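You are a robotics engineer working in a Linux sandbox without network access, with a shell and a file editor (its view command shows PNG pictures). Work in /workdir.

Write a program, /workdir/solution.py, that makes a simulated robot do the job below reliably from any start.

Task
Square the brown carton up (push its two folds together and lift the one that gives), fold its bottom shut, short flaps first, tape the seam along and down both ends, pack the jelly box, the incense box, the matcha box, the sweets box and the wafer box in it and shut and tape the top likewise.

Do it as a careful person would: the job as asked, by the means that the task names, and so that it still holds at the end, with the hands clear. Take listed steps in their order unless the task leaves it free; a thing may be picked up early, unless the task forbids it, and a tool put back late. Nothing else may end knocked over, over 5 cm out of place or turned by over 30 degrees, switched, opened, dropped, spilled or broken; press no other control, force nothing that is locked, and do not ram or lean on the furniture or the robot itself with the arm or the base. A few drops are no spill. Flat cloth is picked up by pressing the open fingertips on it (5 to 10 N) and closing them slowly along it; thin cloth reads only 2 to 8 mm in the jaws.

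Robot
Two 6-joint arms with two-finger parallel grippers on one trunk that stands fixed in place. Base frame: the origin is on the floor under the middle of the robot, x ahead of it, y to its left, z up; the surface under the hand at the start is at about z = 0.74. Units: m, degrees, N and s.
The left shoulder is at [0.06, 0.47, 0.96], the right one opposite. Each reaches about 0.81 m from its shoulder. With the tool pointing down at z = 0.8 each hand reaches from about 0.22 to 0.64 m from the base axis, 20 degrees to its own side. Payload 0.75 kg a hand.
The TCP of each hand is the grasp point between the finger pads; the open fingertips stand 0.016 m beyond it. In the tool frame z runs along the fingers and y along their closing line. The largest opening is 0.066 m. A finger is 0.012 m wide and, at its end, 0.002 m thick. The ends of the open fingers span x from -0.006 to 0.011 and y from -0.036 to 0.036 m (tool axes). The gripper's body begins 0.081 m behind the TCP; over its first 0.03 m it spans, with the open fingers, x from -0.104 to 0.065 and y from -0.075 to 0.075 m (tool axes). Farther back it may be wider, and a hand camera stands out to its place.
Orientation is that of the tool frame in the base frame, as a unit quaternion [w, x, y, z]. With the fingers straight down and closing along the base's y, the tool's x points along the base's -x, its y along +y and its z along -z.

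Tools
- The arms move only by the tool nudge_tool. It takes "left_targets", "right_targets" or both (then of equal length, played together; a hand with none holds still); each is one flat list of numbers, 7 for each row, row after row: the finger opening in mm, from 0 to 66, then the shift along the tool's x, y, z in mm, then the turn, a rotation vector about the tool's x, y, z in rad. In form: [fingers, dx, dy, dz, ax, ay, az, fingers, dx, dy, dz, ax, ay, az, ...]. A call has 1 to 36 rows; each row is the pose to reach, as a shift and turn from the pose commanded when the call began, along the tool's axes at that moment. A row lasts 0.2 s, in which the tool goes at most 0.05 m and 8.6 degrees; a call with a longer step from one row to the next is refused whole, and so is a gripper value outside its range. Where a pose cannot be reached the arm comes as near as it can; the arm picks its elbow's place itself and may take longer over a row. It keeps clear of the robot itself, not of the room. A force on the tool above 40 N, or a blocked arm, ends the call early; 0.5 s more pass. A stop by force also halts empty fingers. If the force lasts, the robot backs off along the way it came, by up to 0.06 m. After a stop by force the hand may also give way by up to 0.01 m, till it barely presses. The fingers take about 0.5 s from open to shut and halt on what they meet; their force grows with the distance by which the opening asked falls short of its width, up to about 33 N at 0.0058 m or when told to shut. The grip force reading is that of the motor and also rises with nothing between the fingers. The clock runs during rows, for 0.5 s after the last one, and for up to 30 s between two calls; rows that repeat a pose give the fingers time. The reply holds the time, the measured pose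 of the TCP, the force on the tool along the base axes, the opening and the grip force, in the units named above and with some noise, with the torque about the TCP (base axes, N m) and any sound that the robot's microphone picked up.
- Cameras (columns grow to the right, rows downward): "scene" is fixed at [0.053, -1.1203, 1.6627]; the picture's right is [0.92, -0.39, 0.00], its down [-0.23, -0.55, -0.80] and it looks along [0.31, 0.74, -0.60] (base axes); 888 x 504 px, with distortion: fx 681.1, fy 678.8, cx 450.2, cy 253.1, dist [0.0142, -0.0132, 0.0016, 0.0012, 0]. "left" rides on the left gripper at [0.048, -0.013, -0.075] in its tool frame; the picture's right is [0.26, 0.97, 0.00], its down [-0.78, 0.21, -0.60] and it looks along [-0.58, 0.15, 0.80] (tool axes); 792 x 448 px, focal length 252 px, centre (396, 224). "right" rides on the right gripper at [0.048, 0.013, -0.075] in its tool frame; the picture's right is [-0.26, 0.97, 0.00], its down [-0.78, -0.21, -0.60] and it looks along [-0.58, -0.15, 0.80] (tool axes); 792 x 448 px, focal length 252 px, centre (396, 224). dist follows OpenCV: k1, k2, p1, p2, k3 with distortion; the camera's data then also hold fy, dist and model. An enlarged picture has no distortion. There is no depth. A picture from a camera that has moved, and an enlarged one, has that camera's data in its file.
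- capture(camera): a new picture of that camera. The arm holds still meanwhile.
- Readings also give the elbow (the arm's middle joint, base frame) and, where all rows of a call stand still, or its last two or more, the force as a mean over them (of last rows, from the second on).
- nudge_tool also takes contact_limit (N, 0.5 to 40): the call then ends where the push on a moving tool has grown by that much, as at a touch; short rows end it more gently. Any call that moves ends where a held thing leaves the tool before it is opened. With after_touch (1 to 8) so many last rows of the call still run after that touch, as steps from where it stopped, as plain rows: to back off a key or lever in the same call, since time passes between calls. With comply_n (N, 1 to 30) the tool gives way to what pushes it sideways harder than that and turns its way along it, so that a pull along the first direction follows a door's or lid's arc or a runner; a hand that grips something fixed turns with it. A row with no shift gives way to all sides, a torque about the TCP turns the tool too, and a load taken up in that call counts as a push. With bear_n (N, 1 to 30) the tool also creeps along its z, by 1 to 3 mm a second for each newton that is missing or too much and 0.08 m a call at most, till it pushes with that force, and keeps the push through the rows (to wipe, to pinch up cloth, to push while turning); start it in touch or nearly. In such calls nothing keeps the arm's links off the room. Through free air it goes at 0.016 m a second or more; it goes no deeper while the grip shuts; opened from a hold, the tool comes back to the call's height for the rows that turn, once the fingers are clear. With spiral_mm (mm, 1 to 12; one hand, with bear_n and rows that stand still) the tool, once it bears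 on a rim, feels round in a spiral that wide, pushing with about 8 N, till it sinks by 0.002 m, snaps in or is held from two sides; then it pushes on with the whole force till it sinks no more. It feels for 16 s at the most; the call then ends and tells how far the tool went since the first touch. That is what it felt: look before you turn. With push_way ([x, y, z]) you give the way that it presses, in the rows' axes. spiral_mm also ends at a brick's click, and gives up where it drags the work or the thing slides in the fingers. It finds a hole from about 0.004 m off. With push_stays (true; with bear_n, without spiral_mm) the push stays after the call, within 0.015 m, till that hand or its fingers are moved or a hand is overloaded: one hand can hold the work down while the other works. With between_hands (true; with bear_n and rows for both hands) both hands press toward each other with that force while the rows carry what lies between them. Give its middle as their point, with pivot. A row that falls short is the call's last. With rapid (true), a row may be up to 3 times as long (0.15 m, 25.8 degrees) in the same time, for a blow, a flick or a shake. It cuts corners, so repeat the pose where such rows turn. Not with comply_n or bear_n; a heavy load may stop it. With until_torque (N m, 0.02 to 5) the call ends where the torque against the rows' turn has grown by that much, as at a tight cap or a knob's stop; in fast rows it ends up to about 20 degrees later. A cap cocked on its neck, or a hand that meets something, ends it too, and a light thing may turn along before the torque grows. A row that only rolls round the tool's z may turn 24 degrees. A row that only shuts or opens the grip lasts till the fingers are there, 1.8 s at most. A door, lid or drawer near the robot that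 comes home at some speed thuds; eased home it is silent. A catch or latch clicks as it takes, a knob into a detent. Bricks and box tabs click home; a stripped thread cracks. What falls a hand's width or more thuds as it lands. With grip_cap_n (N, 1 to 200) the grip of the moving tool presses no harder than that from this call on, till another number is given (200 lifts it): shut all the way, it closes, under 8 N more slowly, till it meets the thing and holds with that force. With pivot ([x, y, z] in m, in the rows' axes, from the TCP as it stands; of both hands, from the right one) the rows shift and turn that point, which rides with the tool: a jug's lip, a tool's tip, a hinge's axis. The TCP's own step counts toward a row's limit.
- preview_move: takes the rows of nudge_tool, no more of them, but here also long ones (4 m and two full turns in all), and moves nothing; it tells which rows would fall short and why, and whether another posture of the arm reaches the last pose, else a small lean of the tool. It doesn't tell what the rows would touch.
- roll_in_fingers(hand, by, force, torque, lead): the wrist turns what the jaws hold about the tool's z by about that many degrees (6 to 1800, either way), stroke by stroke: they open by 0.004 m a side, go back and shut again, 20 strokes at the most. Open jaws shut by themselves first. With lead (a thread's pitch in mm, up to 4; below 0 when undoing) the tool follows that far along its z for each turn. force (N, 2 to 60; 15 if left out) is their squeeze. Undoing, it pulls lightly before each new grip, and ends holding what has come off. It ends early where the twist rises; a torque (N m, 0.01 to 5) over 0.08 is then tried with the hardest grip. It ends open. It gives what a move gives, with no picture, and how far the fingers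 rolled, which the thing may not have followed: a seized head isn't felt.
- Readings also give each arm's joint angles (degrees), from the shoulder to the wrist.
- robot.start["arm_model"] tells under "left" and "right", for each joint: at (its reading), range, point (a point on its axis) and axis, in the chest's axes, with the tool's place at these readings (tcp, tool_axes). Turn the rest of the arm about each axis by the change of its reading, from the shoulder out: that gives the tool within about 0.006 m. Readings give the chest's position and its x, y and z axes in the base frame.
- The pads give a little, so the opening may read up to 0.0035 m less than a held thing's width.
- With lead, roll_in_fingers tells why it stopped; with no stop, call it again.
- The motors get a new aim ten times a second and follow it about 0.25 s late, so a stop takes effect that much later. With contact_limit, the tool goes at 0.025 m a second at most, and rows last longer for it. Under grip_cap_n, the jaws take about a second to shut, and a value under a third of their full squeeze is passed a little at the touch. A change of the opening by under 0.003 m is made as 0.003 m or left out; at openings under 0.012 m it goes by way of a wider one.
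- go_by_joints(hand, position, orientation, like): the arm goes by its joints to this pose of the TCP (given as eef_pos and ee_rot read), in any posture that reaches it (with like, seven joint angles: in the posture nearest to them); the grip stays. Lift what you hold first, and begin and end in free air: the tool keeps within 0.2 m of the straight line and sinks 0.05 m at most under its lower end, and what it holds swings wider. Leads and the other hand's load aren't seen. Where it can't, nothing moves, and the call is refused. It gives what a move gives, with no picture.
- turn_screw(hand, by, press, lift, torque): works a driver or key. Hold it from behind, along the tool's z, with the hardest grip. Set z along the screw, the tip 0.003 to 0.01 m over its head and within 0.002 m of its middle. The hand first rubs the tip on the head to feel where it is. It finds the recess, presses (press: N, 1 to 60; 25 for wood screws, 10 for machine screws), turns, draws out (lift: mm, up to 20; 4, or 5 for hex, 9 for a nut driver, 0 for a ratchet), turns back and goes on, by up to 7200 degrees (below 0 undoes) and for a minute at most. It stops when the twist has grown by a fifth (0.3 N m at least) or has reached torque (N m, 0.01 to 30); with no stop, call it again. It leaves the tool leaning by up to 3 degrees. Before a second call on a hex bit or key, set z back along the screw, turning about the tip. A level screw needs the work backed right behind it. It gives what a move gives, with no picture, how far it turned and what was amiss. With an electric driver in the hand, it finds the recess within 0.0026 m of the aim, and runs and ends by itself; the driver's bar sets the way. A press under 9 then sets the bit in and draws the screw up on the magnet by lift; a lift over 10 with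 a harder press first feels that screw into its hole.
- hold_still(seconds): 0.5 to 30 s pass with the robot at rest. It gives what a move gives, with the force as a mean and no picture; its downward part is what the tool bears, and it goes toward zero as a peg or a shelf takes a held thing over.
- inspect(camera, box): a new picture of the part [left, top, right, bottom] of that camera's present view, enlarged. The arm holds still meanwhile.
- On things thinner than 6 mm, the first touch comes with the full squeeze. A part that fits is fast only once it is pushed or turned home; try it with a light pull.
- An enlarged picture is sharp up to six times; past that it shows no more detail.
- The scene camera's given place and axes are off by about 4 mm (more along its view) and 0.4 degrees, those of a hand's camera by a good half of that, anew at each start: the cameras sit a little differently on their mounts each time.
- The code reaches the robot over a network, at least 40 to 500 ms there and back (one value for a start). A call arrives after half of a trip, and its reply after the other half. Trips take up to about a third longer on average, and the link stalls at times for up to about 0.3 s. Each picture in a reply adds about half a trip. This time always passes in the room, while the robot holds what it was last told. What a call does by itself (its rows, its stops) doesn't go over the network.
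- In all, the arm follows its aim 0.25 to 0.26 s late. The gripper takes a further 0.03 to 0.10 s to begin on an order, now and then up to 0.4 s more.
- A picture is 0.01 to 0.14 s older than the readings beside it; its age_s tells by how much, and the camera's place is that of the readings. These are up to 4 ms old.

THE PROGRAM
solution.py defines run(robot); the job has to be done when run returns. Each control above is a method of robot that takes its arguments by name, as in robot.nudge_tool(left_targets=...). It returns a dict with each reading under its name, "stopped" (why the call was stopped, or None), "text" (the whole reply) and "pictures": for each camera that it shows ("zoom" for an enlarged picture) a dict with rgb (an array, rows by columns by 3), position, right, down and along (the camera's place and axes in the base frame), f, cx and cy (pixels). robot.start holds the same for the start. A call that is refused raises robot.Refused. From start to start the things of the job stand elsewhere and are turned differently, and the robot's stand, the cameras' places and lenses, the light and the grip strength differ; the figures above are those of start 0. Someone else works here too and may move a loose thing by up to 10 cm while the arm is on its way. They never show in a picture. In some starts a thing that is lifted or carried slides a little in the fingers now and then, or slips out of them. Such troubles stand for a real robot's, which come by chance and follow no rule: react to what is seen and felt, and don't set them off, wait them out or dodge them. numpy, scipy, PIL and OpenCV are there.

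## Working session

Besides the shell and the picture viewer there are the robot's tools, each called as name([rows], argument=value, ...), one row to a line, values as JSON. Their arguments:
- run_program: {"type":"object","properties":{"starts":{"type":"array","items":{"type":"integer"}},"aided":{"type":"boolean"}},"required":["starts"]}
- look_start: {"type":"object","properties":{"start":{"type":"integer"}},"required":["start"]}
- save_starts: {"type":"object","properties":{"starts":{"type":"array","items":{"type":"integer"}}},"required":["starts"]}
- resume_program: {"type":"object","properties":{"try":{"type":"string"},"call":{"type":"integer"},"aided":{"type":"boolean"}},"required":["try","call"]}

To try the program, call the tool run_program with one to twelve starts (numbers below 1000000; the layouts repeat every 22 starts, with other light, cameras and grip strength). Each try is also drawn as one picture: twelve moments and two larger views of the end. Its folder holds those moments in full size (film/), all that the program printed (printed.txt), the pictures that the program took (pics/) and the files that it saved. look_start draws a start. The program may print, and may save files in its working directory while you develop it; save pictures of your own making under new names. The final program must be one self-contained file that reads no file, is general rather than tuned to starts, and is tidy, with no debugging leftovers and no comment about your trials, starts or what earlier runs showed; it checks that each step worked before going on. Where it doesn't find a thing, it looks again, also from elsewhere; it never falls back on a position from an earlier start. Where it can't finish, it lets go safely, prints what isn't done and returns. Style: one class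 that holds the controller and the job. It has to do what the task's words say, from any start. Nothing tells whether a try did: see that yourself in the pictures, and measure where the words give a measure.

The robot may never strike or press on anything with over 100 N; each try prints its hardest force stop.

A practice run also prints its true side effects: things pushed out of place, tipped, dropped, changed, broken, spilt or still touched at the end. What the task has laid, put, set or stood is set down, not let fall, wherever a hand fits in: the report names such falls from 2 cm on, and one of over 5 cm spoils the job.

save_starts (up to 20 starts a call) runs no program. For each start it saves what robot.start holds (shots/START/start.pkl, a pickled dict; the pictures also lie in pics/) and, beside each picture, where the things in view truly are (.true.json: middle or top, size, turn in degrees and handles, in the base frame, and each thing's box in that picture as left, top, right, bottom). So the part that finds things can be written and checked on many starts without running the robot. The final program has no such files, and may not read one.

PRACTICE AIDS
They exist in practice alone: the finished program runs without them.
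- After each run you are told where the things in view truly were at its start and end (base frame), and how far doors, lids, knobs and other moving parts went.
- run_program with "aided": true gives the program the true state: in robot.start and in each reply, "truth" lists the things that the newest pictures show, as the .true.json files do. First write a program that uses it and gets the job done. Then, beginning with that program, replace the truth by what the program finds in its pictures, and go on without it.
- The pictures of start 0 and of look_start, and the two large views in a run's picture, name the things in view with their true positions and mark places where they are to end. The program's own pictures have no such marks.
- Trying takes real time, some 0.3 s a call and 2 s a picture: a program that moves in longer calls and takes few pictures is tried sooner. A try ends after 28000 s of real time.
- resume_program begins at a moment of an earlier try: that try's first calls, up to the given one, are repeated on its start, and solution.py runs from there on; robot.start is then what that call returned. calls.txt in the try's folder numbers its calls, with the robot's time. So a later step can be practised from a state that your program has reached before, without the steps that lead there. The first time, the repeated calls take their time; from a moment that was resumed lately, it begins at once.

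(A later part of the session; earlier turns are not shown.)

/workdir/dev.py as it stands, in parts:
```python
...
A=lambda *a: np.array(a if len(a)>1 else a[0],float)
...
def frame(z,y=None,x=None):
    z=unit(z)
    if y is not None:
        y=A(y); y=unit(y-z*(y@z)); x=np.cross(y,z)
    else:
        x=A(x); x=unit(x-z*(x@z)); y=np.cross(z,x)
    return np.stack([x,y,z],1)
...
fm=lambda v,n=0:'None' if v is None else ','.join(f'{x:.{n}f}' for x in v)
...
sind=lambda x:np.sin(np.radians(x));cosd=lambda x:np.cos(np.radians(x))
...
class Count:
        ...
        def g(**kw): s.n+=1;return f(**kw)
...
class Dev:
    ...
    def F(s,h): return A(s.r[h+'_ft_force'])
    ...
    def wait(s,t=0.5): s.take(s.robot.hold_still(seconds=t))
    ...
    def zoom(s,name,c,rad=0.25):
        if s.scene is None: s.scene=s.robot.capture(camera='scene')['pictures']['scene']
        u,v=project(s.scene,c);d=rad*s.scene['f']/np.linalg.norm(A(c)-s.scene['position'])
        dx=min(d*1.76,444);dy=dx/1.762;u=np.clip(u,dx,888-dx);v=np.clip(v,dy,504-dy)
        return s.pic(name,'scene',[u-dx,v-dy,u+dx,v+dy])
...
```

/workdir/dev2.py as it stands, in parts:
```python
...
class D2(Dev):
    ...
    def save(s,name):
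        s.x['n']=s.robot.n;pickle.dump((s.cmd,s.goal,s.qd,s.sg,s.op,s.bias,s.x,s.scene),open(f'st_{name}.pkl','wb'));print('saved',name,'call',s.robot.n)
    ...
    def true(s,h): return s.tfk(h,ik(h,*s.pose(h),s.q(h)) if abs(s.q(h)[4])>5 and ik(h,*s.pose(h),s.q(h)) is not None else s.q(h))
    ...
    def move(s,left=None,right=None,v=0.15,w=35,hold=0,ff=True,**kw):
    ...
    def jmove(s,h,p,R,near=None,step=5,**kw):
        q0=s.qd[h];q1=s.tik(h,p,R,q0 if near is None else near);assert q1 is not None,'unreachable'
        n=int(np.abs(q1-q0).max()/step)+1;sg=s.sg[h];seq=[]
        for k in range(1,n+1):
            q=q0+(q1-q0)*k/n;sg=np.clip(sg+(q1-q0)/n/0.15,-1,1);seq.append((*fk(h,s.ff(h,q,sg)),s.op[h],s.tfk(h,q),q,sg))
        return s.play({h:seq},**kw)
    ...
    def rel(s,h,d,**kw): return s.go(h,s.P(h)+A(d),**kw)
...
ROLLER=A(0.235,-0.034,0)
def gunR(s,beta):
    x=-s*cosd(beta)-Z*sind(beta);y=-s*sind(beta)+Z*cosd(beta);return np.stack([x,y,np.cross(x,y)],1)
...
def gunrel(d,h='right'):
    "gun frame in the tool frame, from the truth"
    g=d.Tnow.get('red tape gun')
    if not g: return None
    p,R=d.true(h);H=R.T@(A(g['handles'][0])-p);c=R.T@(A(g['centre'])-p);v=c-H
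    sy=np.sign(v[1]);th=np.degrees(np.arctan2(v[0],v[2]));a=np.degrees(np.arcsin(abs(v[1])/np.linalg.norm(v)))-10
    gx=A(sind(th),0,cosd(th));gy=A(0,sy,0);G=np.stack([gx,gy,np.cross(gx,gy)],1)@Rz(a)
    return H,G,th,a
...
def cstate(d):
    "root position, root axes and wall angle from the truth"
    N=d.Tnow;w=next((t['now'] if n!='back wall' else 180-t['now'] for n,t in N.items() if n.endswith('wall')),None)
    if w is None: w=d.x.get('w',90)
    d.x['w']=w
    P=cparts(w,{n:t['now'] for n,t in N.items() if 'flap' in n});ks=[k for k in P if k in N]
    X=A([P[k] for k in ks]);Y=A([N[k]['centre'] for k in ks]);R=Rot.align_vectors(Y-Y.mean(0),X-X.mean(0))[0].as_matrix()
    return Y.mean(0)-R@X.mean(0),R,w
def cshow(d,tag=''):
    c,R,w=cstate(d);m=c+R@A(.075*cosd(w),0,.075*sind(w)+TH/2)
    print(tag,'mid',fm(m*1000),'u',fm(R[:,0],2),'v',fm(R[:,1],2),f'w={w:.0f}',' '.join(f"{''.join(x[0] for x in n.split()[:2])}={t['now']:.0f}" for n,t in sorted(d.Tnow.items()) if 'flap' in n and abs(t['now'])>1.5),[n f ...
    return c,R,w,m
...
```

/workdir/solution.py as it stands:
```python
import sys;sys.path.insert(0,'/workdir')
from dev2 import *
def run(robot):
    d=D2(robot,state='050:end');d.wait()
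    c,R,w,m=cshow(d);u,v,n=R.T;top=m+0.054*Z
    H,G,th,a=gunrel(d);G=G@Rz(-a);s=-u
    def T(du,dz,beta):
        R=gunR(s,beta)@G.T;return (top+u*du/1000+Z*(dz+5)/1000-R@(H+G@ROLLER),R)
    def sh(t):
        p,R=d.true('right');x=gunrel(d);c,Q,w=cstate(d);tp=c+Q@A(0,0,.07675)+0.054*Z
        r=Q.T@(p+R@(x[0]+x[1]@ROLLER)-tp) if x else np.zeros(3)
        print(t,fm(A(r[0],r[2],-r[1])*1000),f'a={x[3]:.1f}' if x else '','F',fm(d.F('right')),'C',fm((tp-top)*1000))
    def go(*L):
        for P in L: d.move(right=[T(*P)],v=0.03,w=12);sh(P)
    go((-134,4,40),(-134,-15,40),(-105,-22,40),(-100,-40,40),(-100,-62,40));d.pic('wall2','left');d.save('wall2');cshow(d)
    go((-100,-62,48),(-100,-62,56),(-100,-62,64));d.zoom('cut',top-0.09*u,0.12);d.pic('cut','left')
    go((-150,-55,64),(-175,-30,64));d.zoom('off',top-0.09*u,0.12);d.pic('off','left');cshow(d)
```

resume_program(try="050_start8", call=142, aided=true)

```text
start 8: the program ran to its end; ended at 342 s after 16 calls; force stops 0; side effects: gift carton back bottom is still touched; gift gun is still touched; picture: runs/051_start8/film.png
truly, at the start (base frame, m): brown carton middle [0.426, -0.128, 0.742], turned -98.0 degrees; jelly box middle [0.347, 0.07, 0.756], turned -83.0 degrees; brown carton inside top [0.382, -0.122, 0.818], turned -98.0 degrees; incense box middle [0.429, 0.1, 0.754], turned -92.0 degrees; matcha box middle [0.618, 0.038, 0.759], turned 87.0 degrees; sweets box middle [0.495, 0.241, 0.756], turned -131.0 degrees; wafer box middle [0.618, 0.15, 0.758], turned 24.0 degrees; brown carton left bottom flap middle [0.347, -0.081, 0.748], turned to 0.0 degrees (shut 90.0, open 0.0); brown carton front bottom flap middle [0.338, -0.116, 0.742], turned to 0.0 degrees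 (shut 90.0, open 0.0); brown carton left wall middle [0.431, -0.094, 0.748], turned to 2.0 degrees (shut 90.0, open 0.0); brown carton back bottom flap middle [0.316, -0.264, 0.751], turned to 0.0 degrees (shut 90.0, open 0.0); brown carton back wall middle [0.404, -0.277, 0.751], turned to 178.0 degrees (shut 90.0, open 0.0); brown carton right bottom flap middle [0.315, -0.299, 0.744], turned to -0.0 degrees (shut 90.0, open 0.0); brown carton left top flap middle [0.515, -0.106, 0.748], turned to 0.0 degrees (shut 90.0, open 0.0); brown carton front top flap middle [0.514, -0.141, 0.742], turned to 0.0 degrees (shut 90.0, open 0.0); brown carton right wall middle [0.399, -0.312, 0.744], turned to 2.0 degrees (shut 90.0, open 0.0)
truly, at the end (base frame, m): brown carton middle [0.359, -0.182, 0.866], turned -40.0 degrees; jelly box middle [0.332, 0.251, 0.756], turned -90.0 degrees; brown carton inside top [0.409, -0.123, 0.911], turned -40.0 degrees; incense box middle [0.412, 0.27, 0.754], turned -90.0 degrees; matcha box middle [0.625, 0.04, 0.759], turned 88.0 degrees; sweets box middle [0.495, 0.241, 0.756], turned -131.0 degrees; wafer box middle [0.618, 0.15, 0.758], turned 24.0 degrees; brown carton back bottom flap middle [0.434, -0.094, 0.917], turned to 90.3 degrees (shut 90.0, open 0.0); brown carton left bottom flap middle [0.352, -0.076, 0.913], turned to 90.0 degrees (shut 90.0, open 0.0); brown carton back wall middle [0.458, -0.065, 0.866], turned to 90.2 degrees (shut 90.0, open 0.0); red tape gun middle [0.259, 0.005, 1.036], turned -38.0 degrees; brown carton front bottom flap middle [0.384, -0.153, 0.917], turned to 90.1 degrees (shut 90.0, open 0.0); brown carton left wall middle [0.323, -0.051, 0.866], turned to 89.8 degrees (shut 90.0,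 open 0.0); brown carton right bottom flap middle [0.465, -0.171, 0.913], turned to 90.0 degrees (shut 90.0, open 0.0); brown carton back top flap middle [0.458, -0.065, 0.778], turned to 0.6 degrees (shut 90.0, open 0.0); brown carton right wall middle [0.494, -0.196, 0.866], turned to 89.8 degrees (shut 90.0, open 0.0)
truly, parts that move: brown carton left bottom flap turns from 90 (shut) to 0 (open) degrees: 0 at the start, 0 to 90 on the way, 90 at the end; brown carton front bottom flap turns from 90 (shut) to 0 (open) degrees: 0 at the start, 0 to 90.2 on the way, 90.1 at the end; brown carton left wall turns from 90 (shut) to 0 (open) degrees: 2 at the start, 2 to 89.8 on the way, 89.8 at the end; brown carton back bottom flap turns from 90 (shut) to 0 (open) degrees: 0 at the start, 0 to 90.3 on the way, 90.3 at the end; brown carton back wall turns from 90 (shut) to 0 (open) degrees: 178 at the start, 90.2 to 178 on the way, 90.2 at the end; brown carton right bottom flap turns from 90 (shut) to 0 (open) degrees: -0 at the start, -0 to 90 on the way, 90 at the end; brown carton left top flap turns from 90 (shut) to 0 (open) degrees: 0 at the start, 0 to 0 on the way, 0 at the end; brown carton front top flap turns from 90 (shut) to 0 (open) degrees: 0 at the start, 0 to 1.3 on the way, 1.2 at the end
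   ! heard: rip, rip
 mid 405,-123,866 u 0.75,-0.66,0.00 v -0.00,-0.00,-1.00 w=90 bb=90 fb=90 lb=90 rb=90 
(-134, 4, 40) -134,-2,2 a=0.7 F 2,-21,-11 C -0,0,-0
(-134, -15, 40) -134,-1,-14 a=0.6 F -0,0,-0 C -0,0,-0
   ! heard: snap, rip
(-105, -22, 40) -126,-2,-38 a=-3.0 F -4,24,-2 C -0,0,-0
(-100, -40, 40) -124,-3,-59 a=-3.6 F -4,23,-3 C 0,0,0
(-100, -62, 40) -126,-1,-75 a=-4.4 F -4,6,2 C 0,0,0
saved wall2 call 149
 mid 405,-123,866 u 0.75,-0.66,-0.00 v -0.00,0.00,-1.00 w=90 bb=90 fb=90 lb=90 rb=90 
(-100, -62, 48) -134,-3,-73 a=-3.9 F -7,22,-0 C 2,0,0
(-100, -62, 56) -144,-1,-68 a=-5.0 F -6,21,4 C 3,0,0
(-100, -62, 64) -150,-0,-59 a=-5.6 F -5,20,7 C 3,0,0
(-150, -55, 64) -169,5,-60 a=-5.0 F -2,-16,-10 C 3,0,0
(-175, -30, 64) -193,5,-35 a=-4.8 F -2,-18,-11 C 3,0,0
 mid 409,-123,866 u 0.76,-0.65,-0.00 v -0.00,0.00,-1.00 w=90 bb=90 fb=90 lb=90 rb=90
```

```bash
cd /workdir && ./vw 2 700 'p0[1-4]*'
```

```text
/workdir/runs/051_start8 4
```

View /workdir/v/a.png

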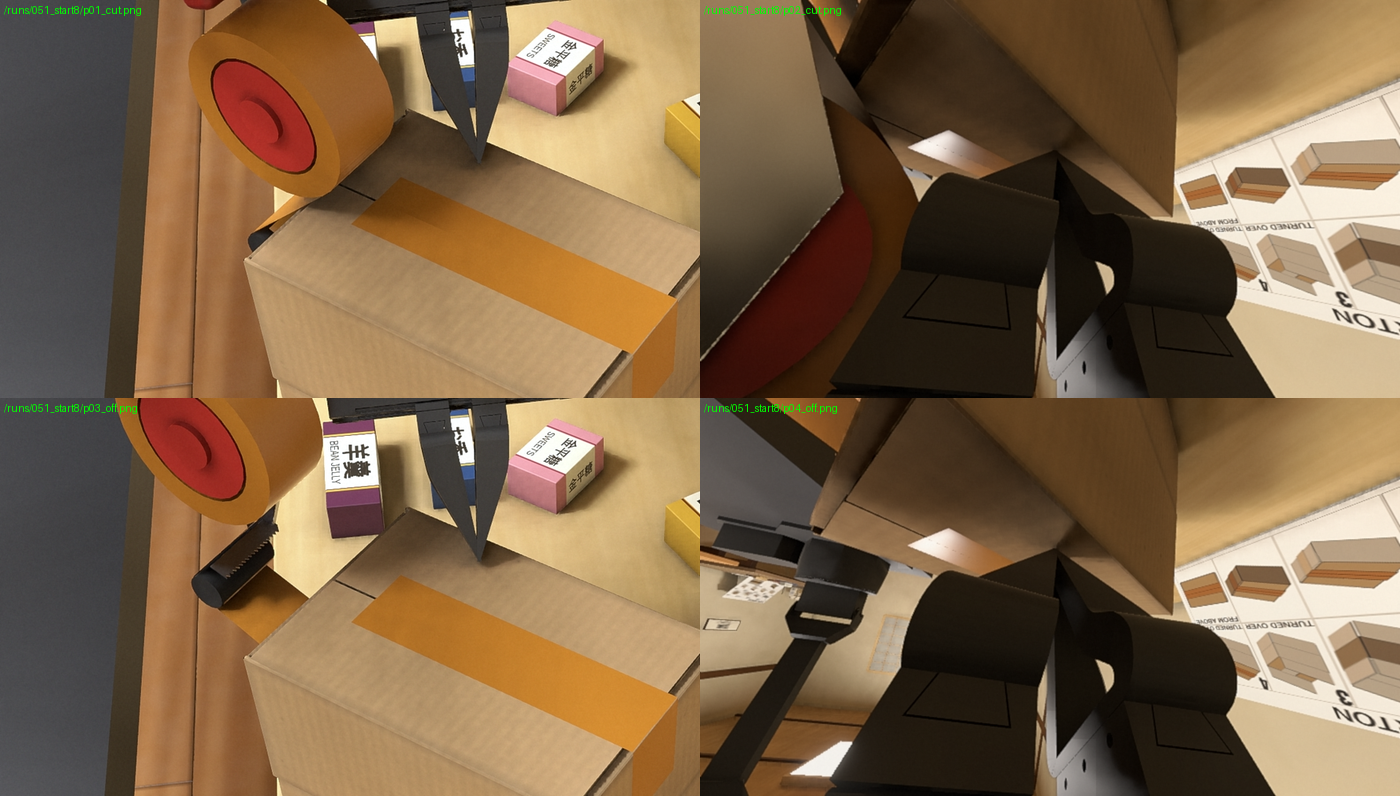

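```bash
cd /workdir
python3 - <<'E'
s=open('/workdir/solution.py').read()
i=s.index("    go((-134,4,40)")
s=s[:i]+'''    go((-105,4,18),(-130,4,18),(-130,-8,18),(-108,-14,18),(-100,-30,18),(-100,-50,18),(-100,-64,18));d.zoom('wall2',top-0.09*u,0.12);d.save('wall2');cshow(d)
    go(*[(-100,-62,b) for b in(28,34,38,42,46,50)]);d.zoom('cut',top-0.09*u,0.12)
    go((-150,-60,45),(-185,-40,45));d.zoom('off',top-0.09*u,0.12);cshow(d);d.save('off')
    d.rel('left',0.05*Z);d.jmove('left',top-0.2*u+0.13*n-0.02*Z,frame(0.6*u-0.75*n-0.25*Z,x=Z));d.pic('off','left')
'''
open('/workdir/solution.py','w').write(s)
E
```

```text
(no output)
```

resume_program(try="050_start8", call=142, aided=true)

```text
start 8: the program ran to its end; ended at 359 s after 22 calls; force stops 0; side effects: gift gun is still touched; picture: runs/052_start8/film.png
truly, at the start (base frame, m): brown carton middle [0.426, -0.128, 0.742], turned -98.0 degrees; jelly box middle [0.347, 0.07, 0.756], turned -83.0 degrees; brown carton inside top [0.382, -0.122, 0.818], turned -98.0 degrees; incense box middle [0.429, 0.1, 0.754], turned -92.0 degrees; matcha box middle [0.618, 0.038, 0.759], turned 87.0 degrees; sweets box middle [0.495, 0.241, 0.756], turned -131.0 degrees; wafer box middle [0.618, 0.15, 0.758], turned 24.0 degrees; brown carton left bottom flap middle [0.347, -0.081, 0.748], turned to 0.0 degrees (shut 90.0, open 0.0); brown carton front bottom flap middle [0.338, -0.116, 0.742], turned to 0.0 degrees (shut 90.0, open 0.0); brown carton left wall middle [0.431, -0.094, 0.748], turned to 2.0 degrees (shut 90.0, open 0.0); brown carton back bottom flap middle [0.316, -0.264, 0.751], turned to 0.0 degrees (shut 90.0, open 0.0); brown carton back wall middle [0.404, -0.277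, 0.751], turned to 178.0 degrees (shut 90.0, open 0.0); brown carton right bottom flap middle [0.315, -0.299, 0.744], turned to -0.0 degrees (shut 90.0, open 0.0); brown carton left top flap middle [0.515, -0.106, 0.748], turned to 0.0 degrees (shut 90.0, open 0.0); brown carton front top flap middle [0.514, -0.141, 0.742], turned to 0.0 degrees (shut 90.0, open 0.0); brown carton right wall middle [0.399, -0.312, 0.744], turned to 2.0 degrees (shut 90.0, open 0.0)
truly, at the end (base frame, m): brown carton middle [0.322, -0.171, 0.866], turned -53.0 degrees; jelly box middle [0.332, 0.251, 0.756], turned -90.0 degrees; brown carton inside top [0.383, -0.124, 0.911], turned -53.0 degrees; incense box middle [0.412, 0.27, 0.754], turned -90.0 degrees; matcha box middle [0.625, 0.04, 0.759], turned 88.0 degrees; sweets box middle [0.495, 0.241, 0.756], turned -131.0 degrees; wafer box middle [0.618, 0.15, 0.758], turned 24.0 degrees; red tape gun middle [0.216, 0.043, 1.014], turned -41.0 degrees; brown carton left wall middle [0.316, -0.035, 0.866], turned to 89.8 degrees (shut 90.0, open 0.0); brown carton left bottom flap middle [0.339, -0.066, 0.913], turned to 89.9 degrees (shut 90.0, open 0.0); brown carton left top flap middle [0.316, -0.035, 0.782], turned to 0.4 degrees (shut 90.0, open 0.0); brown carton back wall middle [0.445, -0.078, 0.866], turned to 90.2 degrees (shut 90.0, open 0.0); brown carton back bottom flap middle [0.414, -0.101, 0.917], turned to 90.3 degrees (shut 90.0, open 0.0); brown carton back top flap middle [0.444, -0.079, 0.778], turned to 1.1 degrees (shut 90.0, open 0.0); brown carton front bottom flap middle [0.352, -0.148, 0.917], turned to 90.1 degrees (shut 90.0, open 0.0); brown carton front top flap middle [0.323, -0.17, 0.778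], turned to 1.4 degrees (shut 90.0, open 0.0)
truly, parts that move: brown carton left bottom flap turns from 90 (shut) to 0 (open) degrees: 0 at the start, 0 to 90 on the way, 89.9 at the end; brown carton front bottom flap turns from 90 (shut) to 0 (open) degrees: 0 at the start, 0 to 90.2 on the way, 90.1 at the end; brown carton left wall turns from 90 (shut) to 0 (open) degrees: 2 at the start, 2 to 89.8 on the way, 89.8 at the end; brown carton back bottom flap turns from 90 (shut) to 0 (open) degrees: 0 at the start, 0 to 90.3 on the way, 90.3 at the end; brown carton back wall turns from 90 (shut) to 0 (open) degrees: 178 at the start, 90.2 to 178 on the way, 90.2 at the end; brown carton right bottom flap turns from 90 (shut) to 0 (open) degrees: -0 at the start, -0 to 90 on the way, 89.9 at the end; brown carton left top flap turns from 90 (shut) to 0 (open) degrees: 0 at the start, 0 to 0.4 on the way, 0.4 at the end; brown carton front top flap turns from 90 (shut) to 0 (open) degrees: 0 at the start, 0 to 1.4 on the way, 1.4 at the end
   ! heard: rip, rip
 mid 405,-123,866 u 0.75,-0.66,-0.00 v -0.00,0.00,-1.00 w=90 bb=90 fb=90 lb=90 rb=90 
   ! heard: rip
(-105, 4, 18) -101,-1,12 a=1.8 F 4,-21,-4 C -0,0,0
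(-130, 4, 18) -129,-2,4 a=0.4 F 4,-25,-6 C -0,0,0
(-130, -8, 18) -129,-1,-5 a=0.9 F -0,4,0 C -0,0,-0
   ! heard: rip
(-108, -14, 18) -125,1,-32 a=-2.4 F -8,27,-6 C 2,0,-0
   ! heard: rip
(-100, -30, 18) -123,-2,-46 a=-2.8 F -9,26,-5 C 5,0,-0
(-100, -50, 18) -125,-1,-60 a=-3.4 F -8,8,3 C 5,1,-0
(-100, -64, 18) -124,2,-75 a=-3.3 F -7,5,2 C 5,0,-0
saved wall2 call 151
 mid 410,-123,866 u 0.77,-0.63,-0.00 v 0.00,0.00,-1.00 w=90 bb=90 fb=90 lb=90 rb=90 
(-100, -62, 28) -126,-0,-81 a=-4.2 F -6,23,-6 C 6,0,-0
(-100, -62, 34) -127,1,-81 a=-4.4 F -5,22,-4 C 6,0,-0
(-100, -62, 38) -126,1,-79 a=-4.2 F -4,22,-4 C 6,0,-0
(-100, -62, 42) -128,2,-78 a=-4.5 F -4,21,-3 C 6,0,-0
(-100, -62, 46) -132,2,-76 a=-4.1 F -5,22,-0 C 6,0,-0
(-100, -62, 50) -136,2,-72 a=-4.1 F -5,22,-1 C 6,0,-0
(-150, -60, 45) -168,0,-69 a=-3.9 F 1,-20,-8 C 6,0,-0
(-185, -40, 45) -203,4,-48 a=-4.5 F 3,-23,-9 C 6,0,-0
 mid 411,-123,866 u 0.77,-0.63,-0.00 v 0.00,0.00,-1.00 w=90 bb=90 fb=90 lb=90 rb=90 
saved off call 161
```

```bash
cd /workdir && ./vw 2 700
```

```text
/workdir/runs/052_start8 4
```

View /workdir/v/a.png

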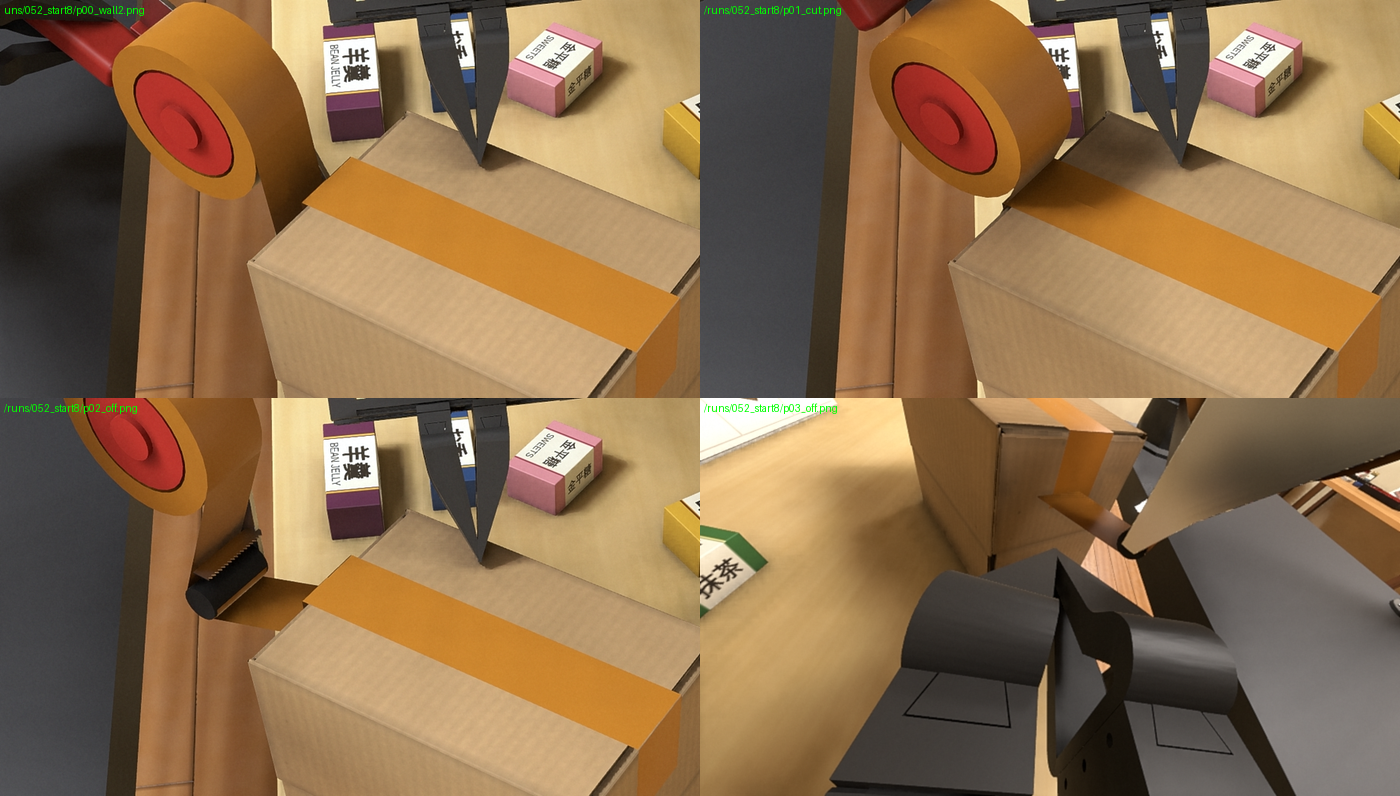

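```bash
cd /workdir
cat > tp.py <<'E'
from dev2 import *
class TP:
    def __init__(s,d,top,u):
        s.d=d;s.top=top;s.u=u;s.H=A(-.012,-.001,-.030);gx=A(sind(39),0,cosd(39));gy=A(0,-1,0);s.G=np.stack([gx,gy,np.cross(gx,gy)],1)
    def T(s,du,dz,beta):
        R=gunR(-s.u,beta)@s.G.T;return (s.top+s.u*du/1000+Z*(dz+5)/1000-R@(s.H+s.G@ROLLER),R)
    def sh(s,t):
        d=s.d;p,R=d.true('right');x=gunrel(d);c,Q,w=cstate(d);tp=c+Q@A(0,0,.07675)+0.054*Z
        if not x: print(t,'unseen');return
        r=Q.T@(p+R@(x[0]+x[1]@ROLLER)-tp);g=Q.T@R@x[1][:,0]
        print(t,fm(A(r[0],r[2],-r[1])*1000),f'b={np.degrees(np.arctan2(g[1],g[0])):.0f}','F',fm(d.F('right')),'C',fm((tp-s.top)*1000))
    def go(s,*L,v=0.03):
        for P in L: s.d.move(right=[s.T(*P)],v=v,w=12);s.sh(P)
E
cat > solution.py <<'E'
import sys;sys.path.insert(0,'/workdir')
from tp import *
def run(robot):
    d=D2(robot,state='050:end');d.wait()
    c,R,w,m=cshow(d);u,v,n=R.T;top=m+0.054*Z;t=TP(d,top,u);go=t.go
    go((-105,4,18),(-130,4,18),(-130,-4,18),(-106,-8,18),(-102,-35,18));d.save('mid')
    go((-102,-35,34),(-102,-35,42),(-102,-42,42),(-102,-49,42),(-102,-56,42),(-102,-63,42));d.zoom('cut',top-0.09*u,0.12)
    go((-150,-60,40),(-185,-40,40));d.zoom('off',top-0.09*u,0.12)
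E
```

```text
(no output)
```

resume_program(try="050_start8", call=142, aided=true)

```text
start 8: the program ran to its end; ended at 346 s after 16 calls; force stops 0; side effects: gift carton back bottom is still touched; gift gun is still touched; picture: runs/053_start8/film.png
truly, at the start (base frame, m): brown carton middle [0.426, -0.128, 0.742], turned -98.0 degrees; jelly box middle [0.347, 0.07, 0.756], turned -83.0 degrees; brown carton inside top [0.382, -0.122, 0.818], turned -98.0 degrees; incense box middle [0.429, 0.1, 0.754], turned -92.0 degrees; matcha box middle [0.618, 0.038, 0.759], turned 87.0 degrees; sweets box middle [0.495, 0.241, 0.756], turned -131.0 degrees; wafer box middle [0.618, 0.15, 0.758], turned 24.0 degrees; brown carton left bottom flap middle [0.347, -0.081, 0.748], turned to 0.0 degrees (shut 90.0, open 0.0); brown carton front bottom flap middle [0.338, -0.116, 0.742], turned to 0.0 degrees (shut 90.0, open 0.0); brown carton left wall middle [0.431, -0.094, 0.748], turned to 2.0 degrees (shut 90.0, open 0.0); brown carton back bottom flap middle [0.316, -0.264, 0.751], turned to 0.0 degrees (shut 90.0, open 0.0); brown carton back wall middle [0.404, -0.277, 0.751], turned to 178.0 degrees (shut 90.0, open 0.0); brown carton right bottom flap middle [0.315, -0.299, 0.744], turned to -0.0 degrees (shut 90.0, open 0.0); brown carton left top flap middle [0.515, -0.106, 0.748], turned to 0.0 degrees (shut 90.0, open 0.0); brown carton front top flap middle [0.514, -0.141, 0.742], turned to 0.0 degrees (shut 90.0, open 0.0); brown carton right wall middle [0.399, -0.312, 0.744], turned to 2.0 degrees (shut 90.0, open 0.0)
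truly, at the end (base frame, m): brown carton middle [0.361, -0.182, 0.866], turned -40.0 degrees; jelly box middle [0.332, 0.251, 0.756], turned -90.0 degrees; brown carton inside top [0.41, -0.123, 0.911], turned -40.0 degrees; incense box middle [0.412, 0.27, 0.754], turned -90.0 degrees; matcha box middle [0.625, 0.04, 0.759], turned 88.0 degrees; sweets box middle [0.495, 0.241, 0.756], turned -131.0 degrees; wafer box middle [0.618, 0.15, 0.758], turned 24.0 degrees; brown carton back bottom flap middle [0.435, -0.093, 0.917], turned to 90.3 degrees (shut 90.0, open 0.0); brown carton left bottom flap middle [0.353, -0.076, 0.913], turned to 90.0 degrees (shut 90.0, open 0.0); brown carton back wall middle [0.459, -0.064, 0.866], turned to 90.2 degrees (shut 90.0, open 0.0); red tape gun middle [0.21, 0.05, 1.006], turned -41.0 degrees; brown carton front bottom flap middle [0.385, -0.153, 0.917], turned to 90.1 degrees (shut 90.0, open 0.0); brown carton left wall middle [0.324, -0.052, 0.866], turned to 89.8 degrees (shut 90.0, open 0.0); brown carton right bottom flap middle [0.467, -0.17, 0.913], turned to 90.0 degrees (shut 90.0, open 0.0); brown carton back top flap middle [0.459, -0.064, 0.778], turned to 0.6 degrees (shut 90.0, open 0.0); brown carton right wall middle [0.496, -0.194, 0.866], turned to 89.8 degrees (shut 90.0, open 0.0)
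truly, parts that move: brown carton left bottom flap turns from 90 (shut) to 0 (open) degrees: 0 at the start, 0 to 90 on the way, 90 at the end; brown carton front bottom flap turns from 90 (shut) to 0 (open) degrees: 0 at the start, 0 to 90.2 on the way, 90.1 at the end; brown carton left wall turns from 90 (shut) to 0 (open) degrees: 2 at the start, 2 to 89.8 on the way, 89.8 at the end; brown carton back bottom flap turns from 90 (shut) to 0 (open) degrees: 0 at the start, 0 to 90.3 on the way, 90.3 at the end; brown carton back wall turns from 90 (shut) to 0 (open) degrees: 178 at the start, 90.2 to 178 on the way, 90.2 at the end; brown carton right bottom flap turns from 90 (shut) to 0 (open) degrees: -0 at the start, -0 to 90 on the way, 90 at the end; brown carton left top flap turns from 90 (shut) to 0 (open) degrees: 0 at the start, 0 to 0 on the way, 0 at the end; brown carton front top flap turns from 90 (shut) to 0 (open) degrees: 0 at the start, 0 to 0 on the way, 0 at the end
   ! heard: rip, rip
 mid 405,-123,866 u 0.75,-0.66,-0.00 v -0.00,0.00,-1.00 w=90 bb=90 fb=90 lb=90 rb=90 
(-105, 4, 18) -100,-2,11 b=17 F 3,-22,-4 C -0,0,0
(-130, 4, 18) -126,-1,5 b=18 F 4,-25,-6 C -0,0,0
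(-130, -4, 18) -128,-1,-4 b=18 F -0,4,0 C -0,0,-0
   ! heard: snap, rip
(-106, -8, 18) -124,1,-28 b=22 F -9,28,-5 C 2,0,-0
   ! heard: rip
(-102, -35, 18) -124,-0,-47 b=23 F -7,11,2 C 5,1,-0
saved mid call 148
(-102, -35, 34) -125,1,-52 b=39 F -6,24,-3 C 5,1,-0
(-102, -35, 42) -124,1,-53 b=47 F -3,22,-3 C 5,1,-0
(-102, -42, 42) -126,0,-59 b=48 F -2,10,-0 C 5,1,-0
(-102, -49, 42) -126,1,-63 b=48 F -2,8,2 C 5,1,-0
(-102, -56, 42) -125,2,-67 b=47 F -3,6,1 C 5,1,-0
(-102, -63, 42) -125,2,-71 b=47 F -5,5,3 C 5,1,-0
(-150, -60, 40) -164,4,-70 b=45 F 2,-21,-7 C 5,1,-0
(-185, -40, 40) -199,4,-50 b=45 F 4,-26,-9 C 5,1,-0
```

```bash
cd /workdir && ./vw 2 600
```

```text
/workdir/runs/053_start8 2
```

View /workdir/v/a.png

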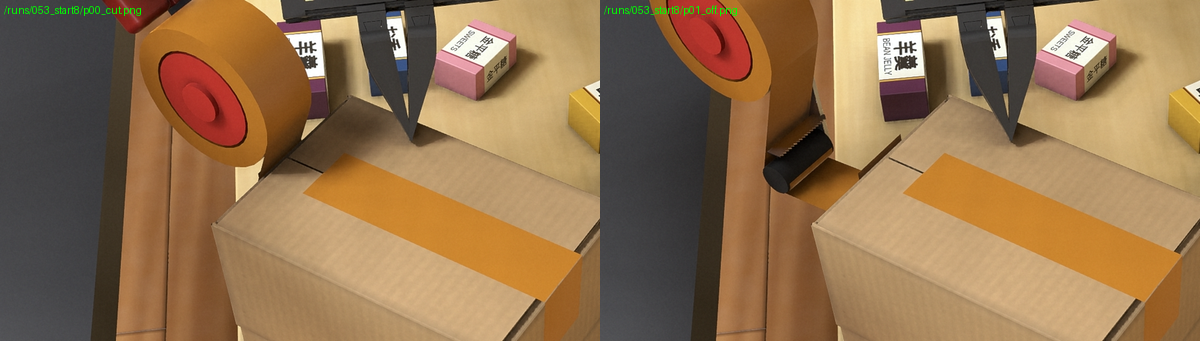

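```bash
cd /workdir && python3 -c "
from PIL import Image
a=Image.open('runs/053_start8/p01_off.png').crop((200,100,600,400)).resize((800,600),Image.LANCZOS)
b=Image.open('runs/052_start8/p03_off.png').crop((300,0,600,225)).resize((800,600),Image.LANCZOS)
c=Image.new('RGB',(1600,600));c.paste(a,(0,0));c.paste(b,(800,0));c.save('v/a.png')"; grep -n -i -E 'snap|rip' runs/053_start8/calls.txt | head
```

```text
(no output)
```

View /workdir/v/a.png

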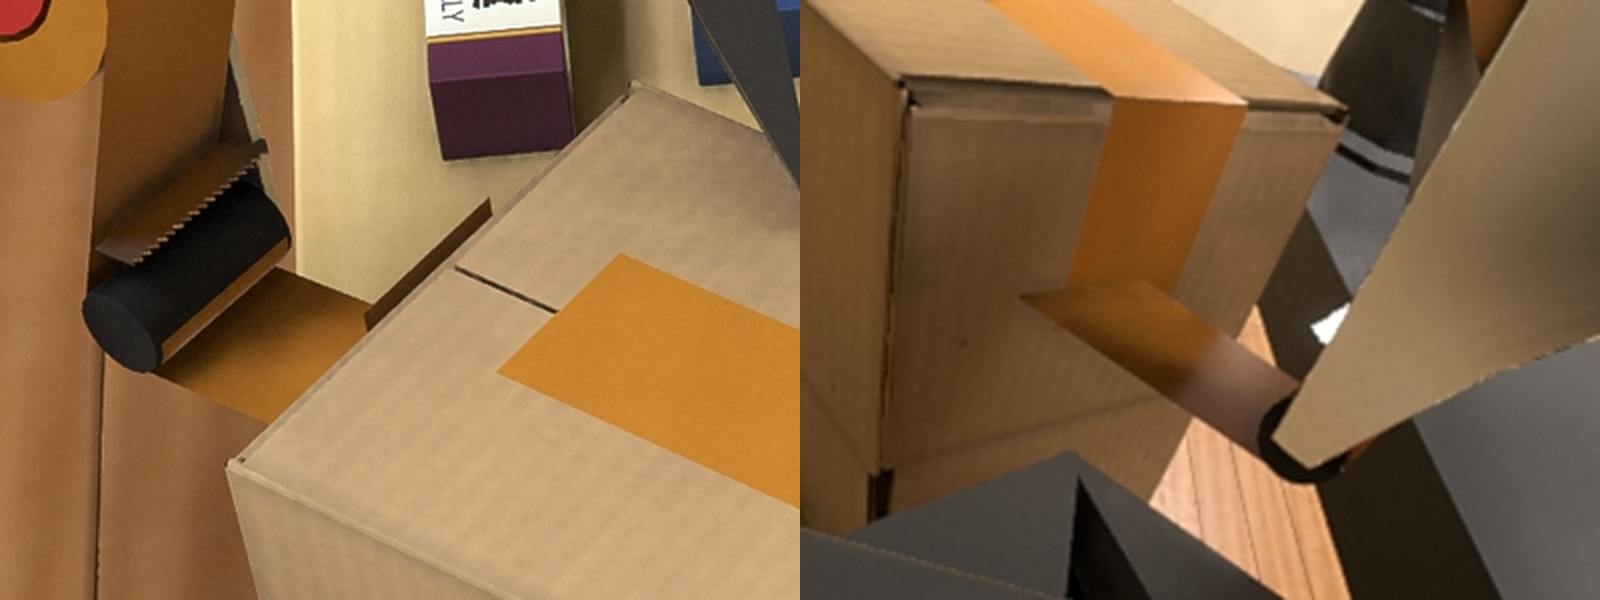

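```bash
cd /workdir
python3 - <<'E'
s=open('/workdir/solution.py').read()
i=s.index("    go((-105,4,18)")
s=s[:i]+'''    go((-105,-4,18),(-118,-8,18),(-126,-8,18),(-124,-4,18),(-120,0,18),(-116,2,18),(-112,4,18),(-108,5,18),(-104,5,18),(-102,0,18),(-102,-10,18),(-102,-20,18),(-102,-40,18));d.save('mid')
    go((-102,-40,36),(-102,-40,44),(-102,-40,48),(-102,-40,52),(-102,-40,56));d.zoom('cut',top-0.09*u,0.12)
    go((-150,-50,45),(-185,-40,40));d.zoom('off',top-0.09*u,0.12)
'''
open('/workdir/solution.py','w').write(s)
E
```

```text
(no output)
```

resume_program(try="050_start8", call=142, aided=true)

```text
start 8: the program ran to its end; ended at 354 s after 23 calls; force stops 0; side effects: gift carton back bottom is still touched; gift gun is still touched; picture: runs/054_start8/film.png
truly, at the start (base frame, m): brown carton middle [0.426, -0.128, 0.742], turned -98.0 degrees; jelly box middle [0.347, 0.07, 0.756], turned -83.0 degrees; brown carton inside top [0.382, -0.122, 0.818], turned -98.0 degrees; incense box middle [0.429, 0.1, 0.754], turned -92.0 degrees; matcha box middle [0.618, 0.038, 0.759], turned 87.0 degrees; sweets box middle [0.495, 0.241, 0.756], turned -131.0 degrees; wafer box middle [0.618, 0.15, 0.758], turned 24.0 degrees; brown carton left bottom flap middle [0.347, -0.081, 0.748], turned to 0.0 degrees (shut 90.0, open 0.0); brown carton front bottom flap middle [0.338, -0.116, 0.742], turned to 0.0 degrees (shut 90.0, open 0.0); brown carton left wall middle [0.431, -0.094, 0.748], turned to 2.0 degrees (shut 90.0, open 0.0); brown carton back bottom flap middle [0.316, -0.264, 0.751], turned to 0.0 degrees (shut 90.0, open 0.0); brown carton back wall middle [0.404, -0.277, 0.751], turned to 178.0 degrees (shut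 90.0, open 0.0); brown carton right bottom flap middle [0.315, -0.299, 0.744], turned to -0.0 degrees (shut 90.0, open 0.0); brown carton left top flap middle [0.515, -0.106, 0.748], turned to 0.0 degrees (shut 90.0, open 0.0); brown carton front top flap middle [0.514, -0.141, 0.742], turned to 0.0 degrees (shut 90.0, open 0.0); brown carton right wall middle [0.399, -0.312, 0.744], turned to 2.0 degrees (shut 90.0, open 0.0)
truly, at the end (base frame, m): brown carton middle [0.361, -0.182, 0.866], turned -40.0 degrees; jelly box middle [0.332, 0.251, 0.756], turned -90.0 degrees; brown carton inside top [0.41, -0.123, 0.911], turned -40.0 degrees; incense box middle [0.412, 0.27, 0.754], turned -90.0 degrees; matcha box middle [0.625, 0.04, 0.759], turned 88.0 degrees; sweets box middle [0.495, 0.241, 0.756], turned -131.0 degrees; wafer box middle [0.618, 0.15, 0.758], turned 24.0 degrees; brown carton back bottom flap middle [0.435, -0.093, 0.917], turned to 90.3 degrees (shut 90.0, open 0.0); brown carton left bottom flap middle [0.354, -0.076, 0.913], turned to 90.0 degrees (shut 90.0, open 0.0); brown carton back wall middle [0.46, -0.064, 0.866], turned to 90.2 degrees (shut 90.0, open 0.0); red tape gun middle [0.209, 0.05, 1.005], turned -41.0 degrees; brown carton front bottom flap middle [0.385, -0.153, 0.917], turned to 90.1 degrees (shut 90.0, open 0.0); brown carton left wall middle [0.324, -0.051, 0.866], turned to 89.8 degrees (shut 90.0, open 0.0); brown carton right bottom flap middle [0.467, -0.17, 0.913], turned to 90.0 degrees (shut 90.0, open 0.0); brown carton back top flap middle [0.459, -0.065, 0.778], turned to 1.2 degrees (shut 90.0, open 0.0); brown carton right wall middle [0.496, -0.195, 0.866], turned to 89.8 degrees (shut 90.0, open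 0.0)
truly, parts that move: brown carton left bottom flap turns from 90 (shut) to 0 (open) degrees: 0 at the start, 0 to 90 on the way, 90 at the end; brown carton front bottom flap turns from 90 (shut) to 0 (open) degrees: 0 at the start, 0 to 90.2 on the way, 90.1 at the end; brown carton left wall turns from 90 (shut) to 0 (open) degrees: 2 at the start, 2 to 89.8 on the way, 89.8 at the end; brown carton back bottom flap turns from 90 (shut) to 0 (open) degrees: 0 at the start, 0 to 90.3 on the way, 90.3 at the end; brown carton back wall turns from 90 (shut) to 0 (open) degrees: 178 at the start, 90.2 to 178 on the way, 90.2 at the end; brown carton right bottom flap turns from 90 (shut) to 0 (open) degrees: -0 at the start, -0 to 90 on the way, 90 at the end; brown carton left top flap turns from 90 (shut) to 0 (open) degrees: 0 at the start, 0 to 0 on the way, 0 at the end; brown carton front top flap turns from 90 (shut) to 0 (open) degrees: 0 at the start, 0 to 0 on the way, 0 at the end
   ! heard: rip, rip
 mid 405,-123,866 u 0.75,-0.66,-0.00 v -0.00,0.00,-1.00 w=90 bb=90 fb=90 lb=90 rb=90 
   ! heard: rip
(-105, -4, 18) -97,0,11 b=15 F 4,-20,-1 C -0,0,0
(-118, -8, 18) -111,-1,11 b=15 F 2,-21,-1 C -0,0,0
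(-126, -8, 18) -125,1,-5 b=18 F 4,-24,-5 C -0,0,0
(-124, -4, 18) -124,-2,-8 b=18 F -3,23,-5 C -0,0,0
   ! heard: rip
(-120, 0, 18) -124,-1,-11 b=18 F -6,29,-6 C 0,0,-0
(-116, 2, 18) -124,-3,-12 b=20 F -7,29,-5 C 0,0,-0
(-112, 4, 18) -124,-3,-13 b=21 F -8,29,-6 C 0,-0,-0
(-108, 5, 18) -125,-4,-15 b=22 F -8,29,-5 C 1,-0,-0
(-104, 5, 18) -125,-4,-17 b=23 F -9,28,-5 C 2,0,-0
(-102, 0, 18) -124,-2,-18 b=23 F -10,27,-4 C 3,0,-0
   ! heard: rip
(-102, -10, 18) -126,-1,-25 b=24 F -7,9,2 C 4,0,-0
(-102, -20, 18) -124,1,-32 b=23 F -7,4,3 C 4,1,-0
   ! heard: rip
(-102, -40, 18) -124,1,-52 b=23 F -6,-2,0 C 5,0,-0
saved mid call 156
(-102, -40, 36) -125,-0,-60 b=41 F -5,23,-4 C 5,0,-0
   ! heard: snap
(-102, -40, 44) -126,-1,-59 b=49 F -2,23,-3 C 5,0,-0
(-102, -40, 48) -129,-0,-58 b=54 F -1,22,-2 C 5,0,-0
(-102, -40, 52) -131,-0,-57 b=58 F -0,21,-2 C 5,0,-0
(-102, -40, 56) -131,1,-53 b=61 F -2,21,-0 C 5,0,-0
(-150, -50, 45) -169,2,-61 b=51 F 1,-19,-9 C 5,0,-0
(-185, -40, 40) -201,1,-52 b=45 F 3,-25,-9 C 5,0,-0
```

```bash
cd /workdir && ./vw 2 600
```

```text
/workdir/runs/054_start8 2
```

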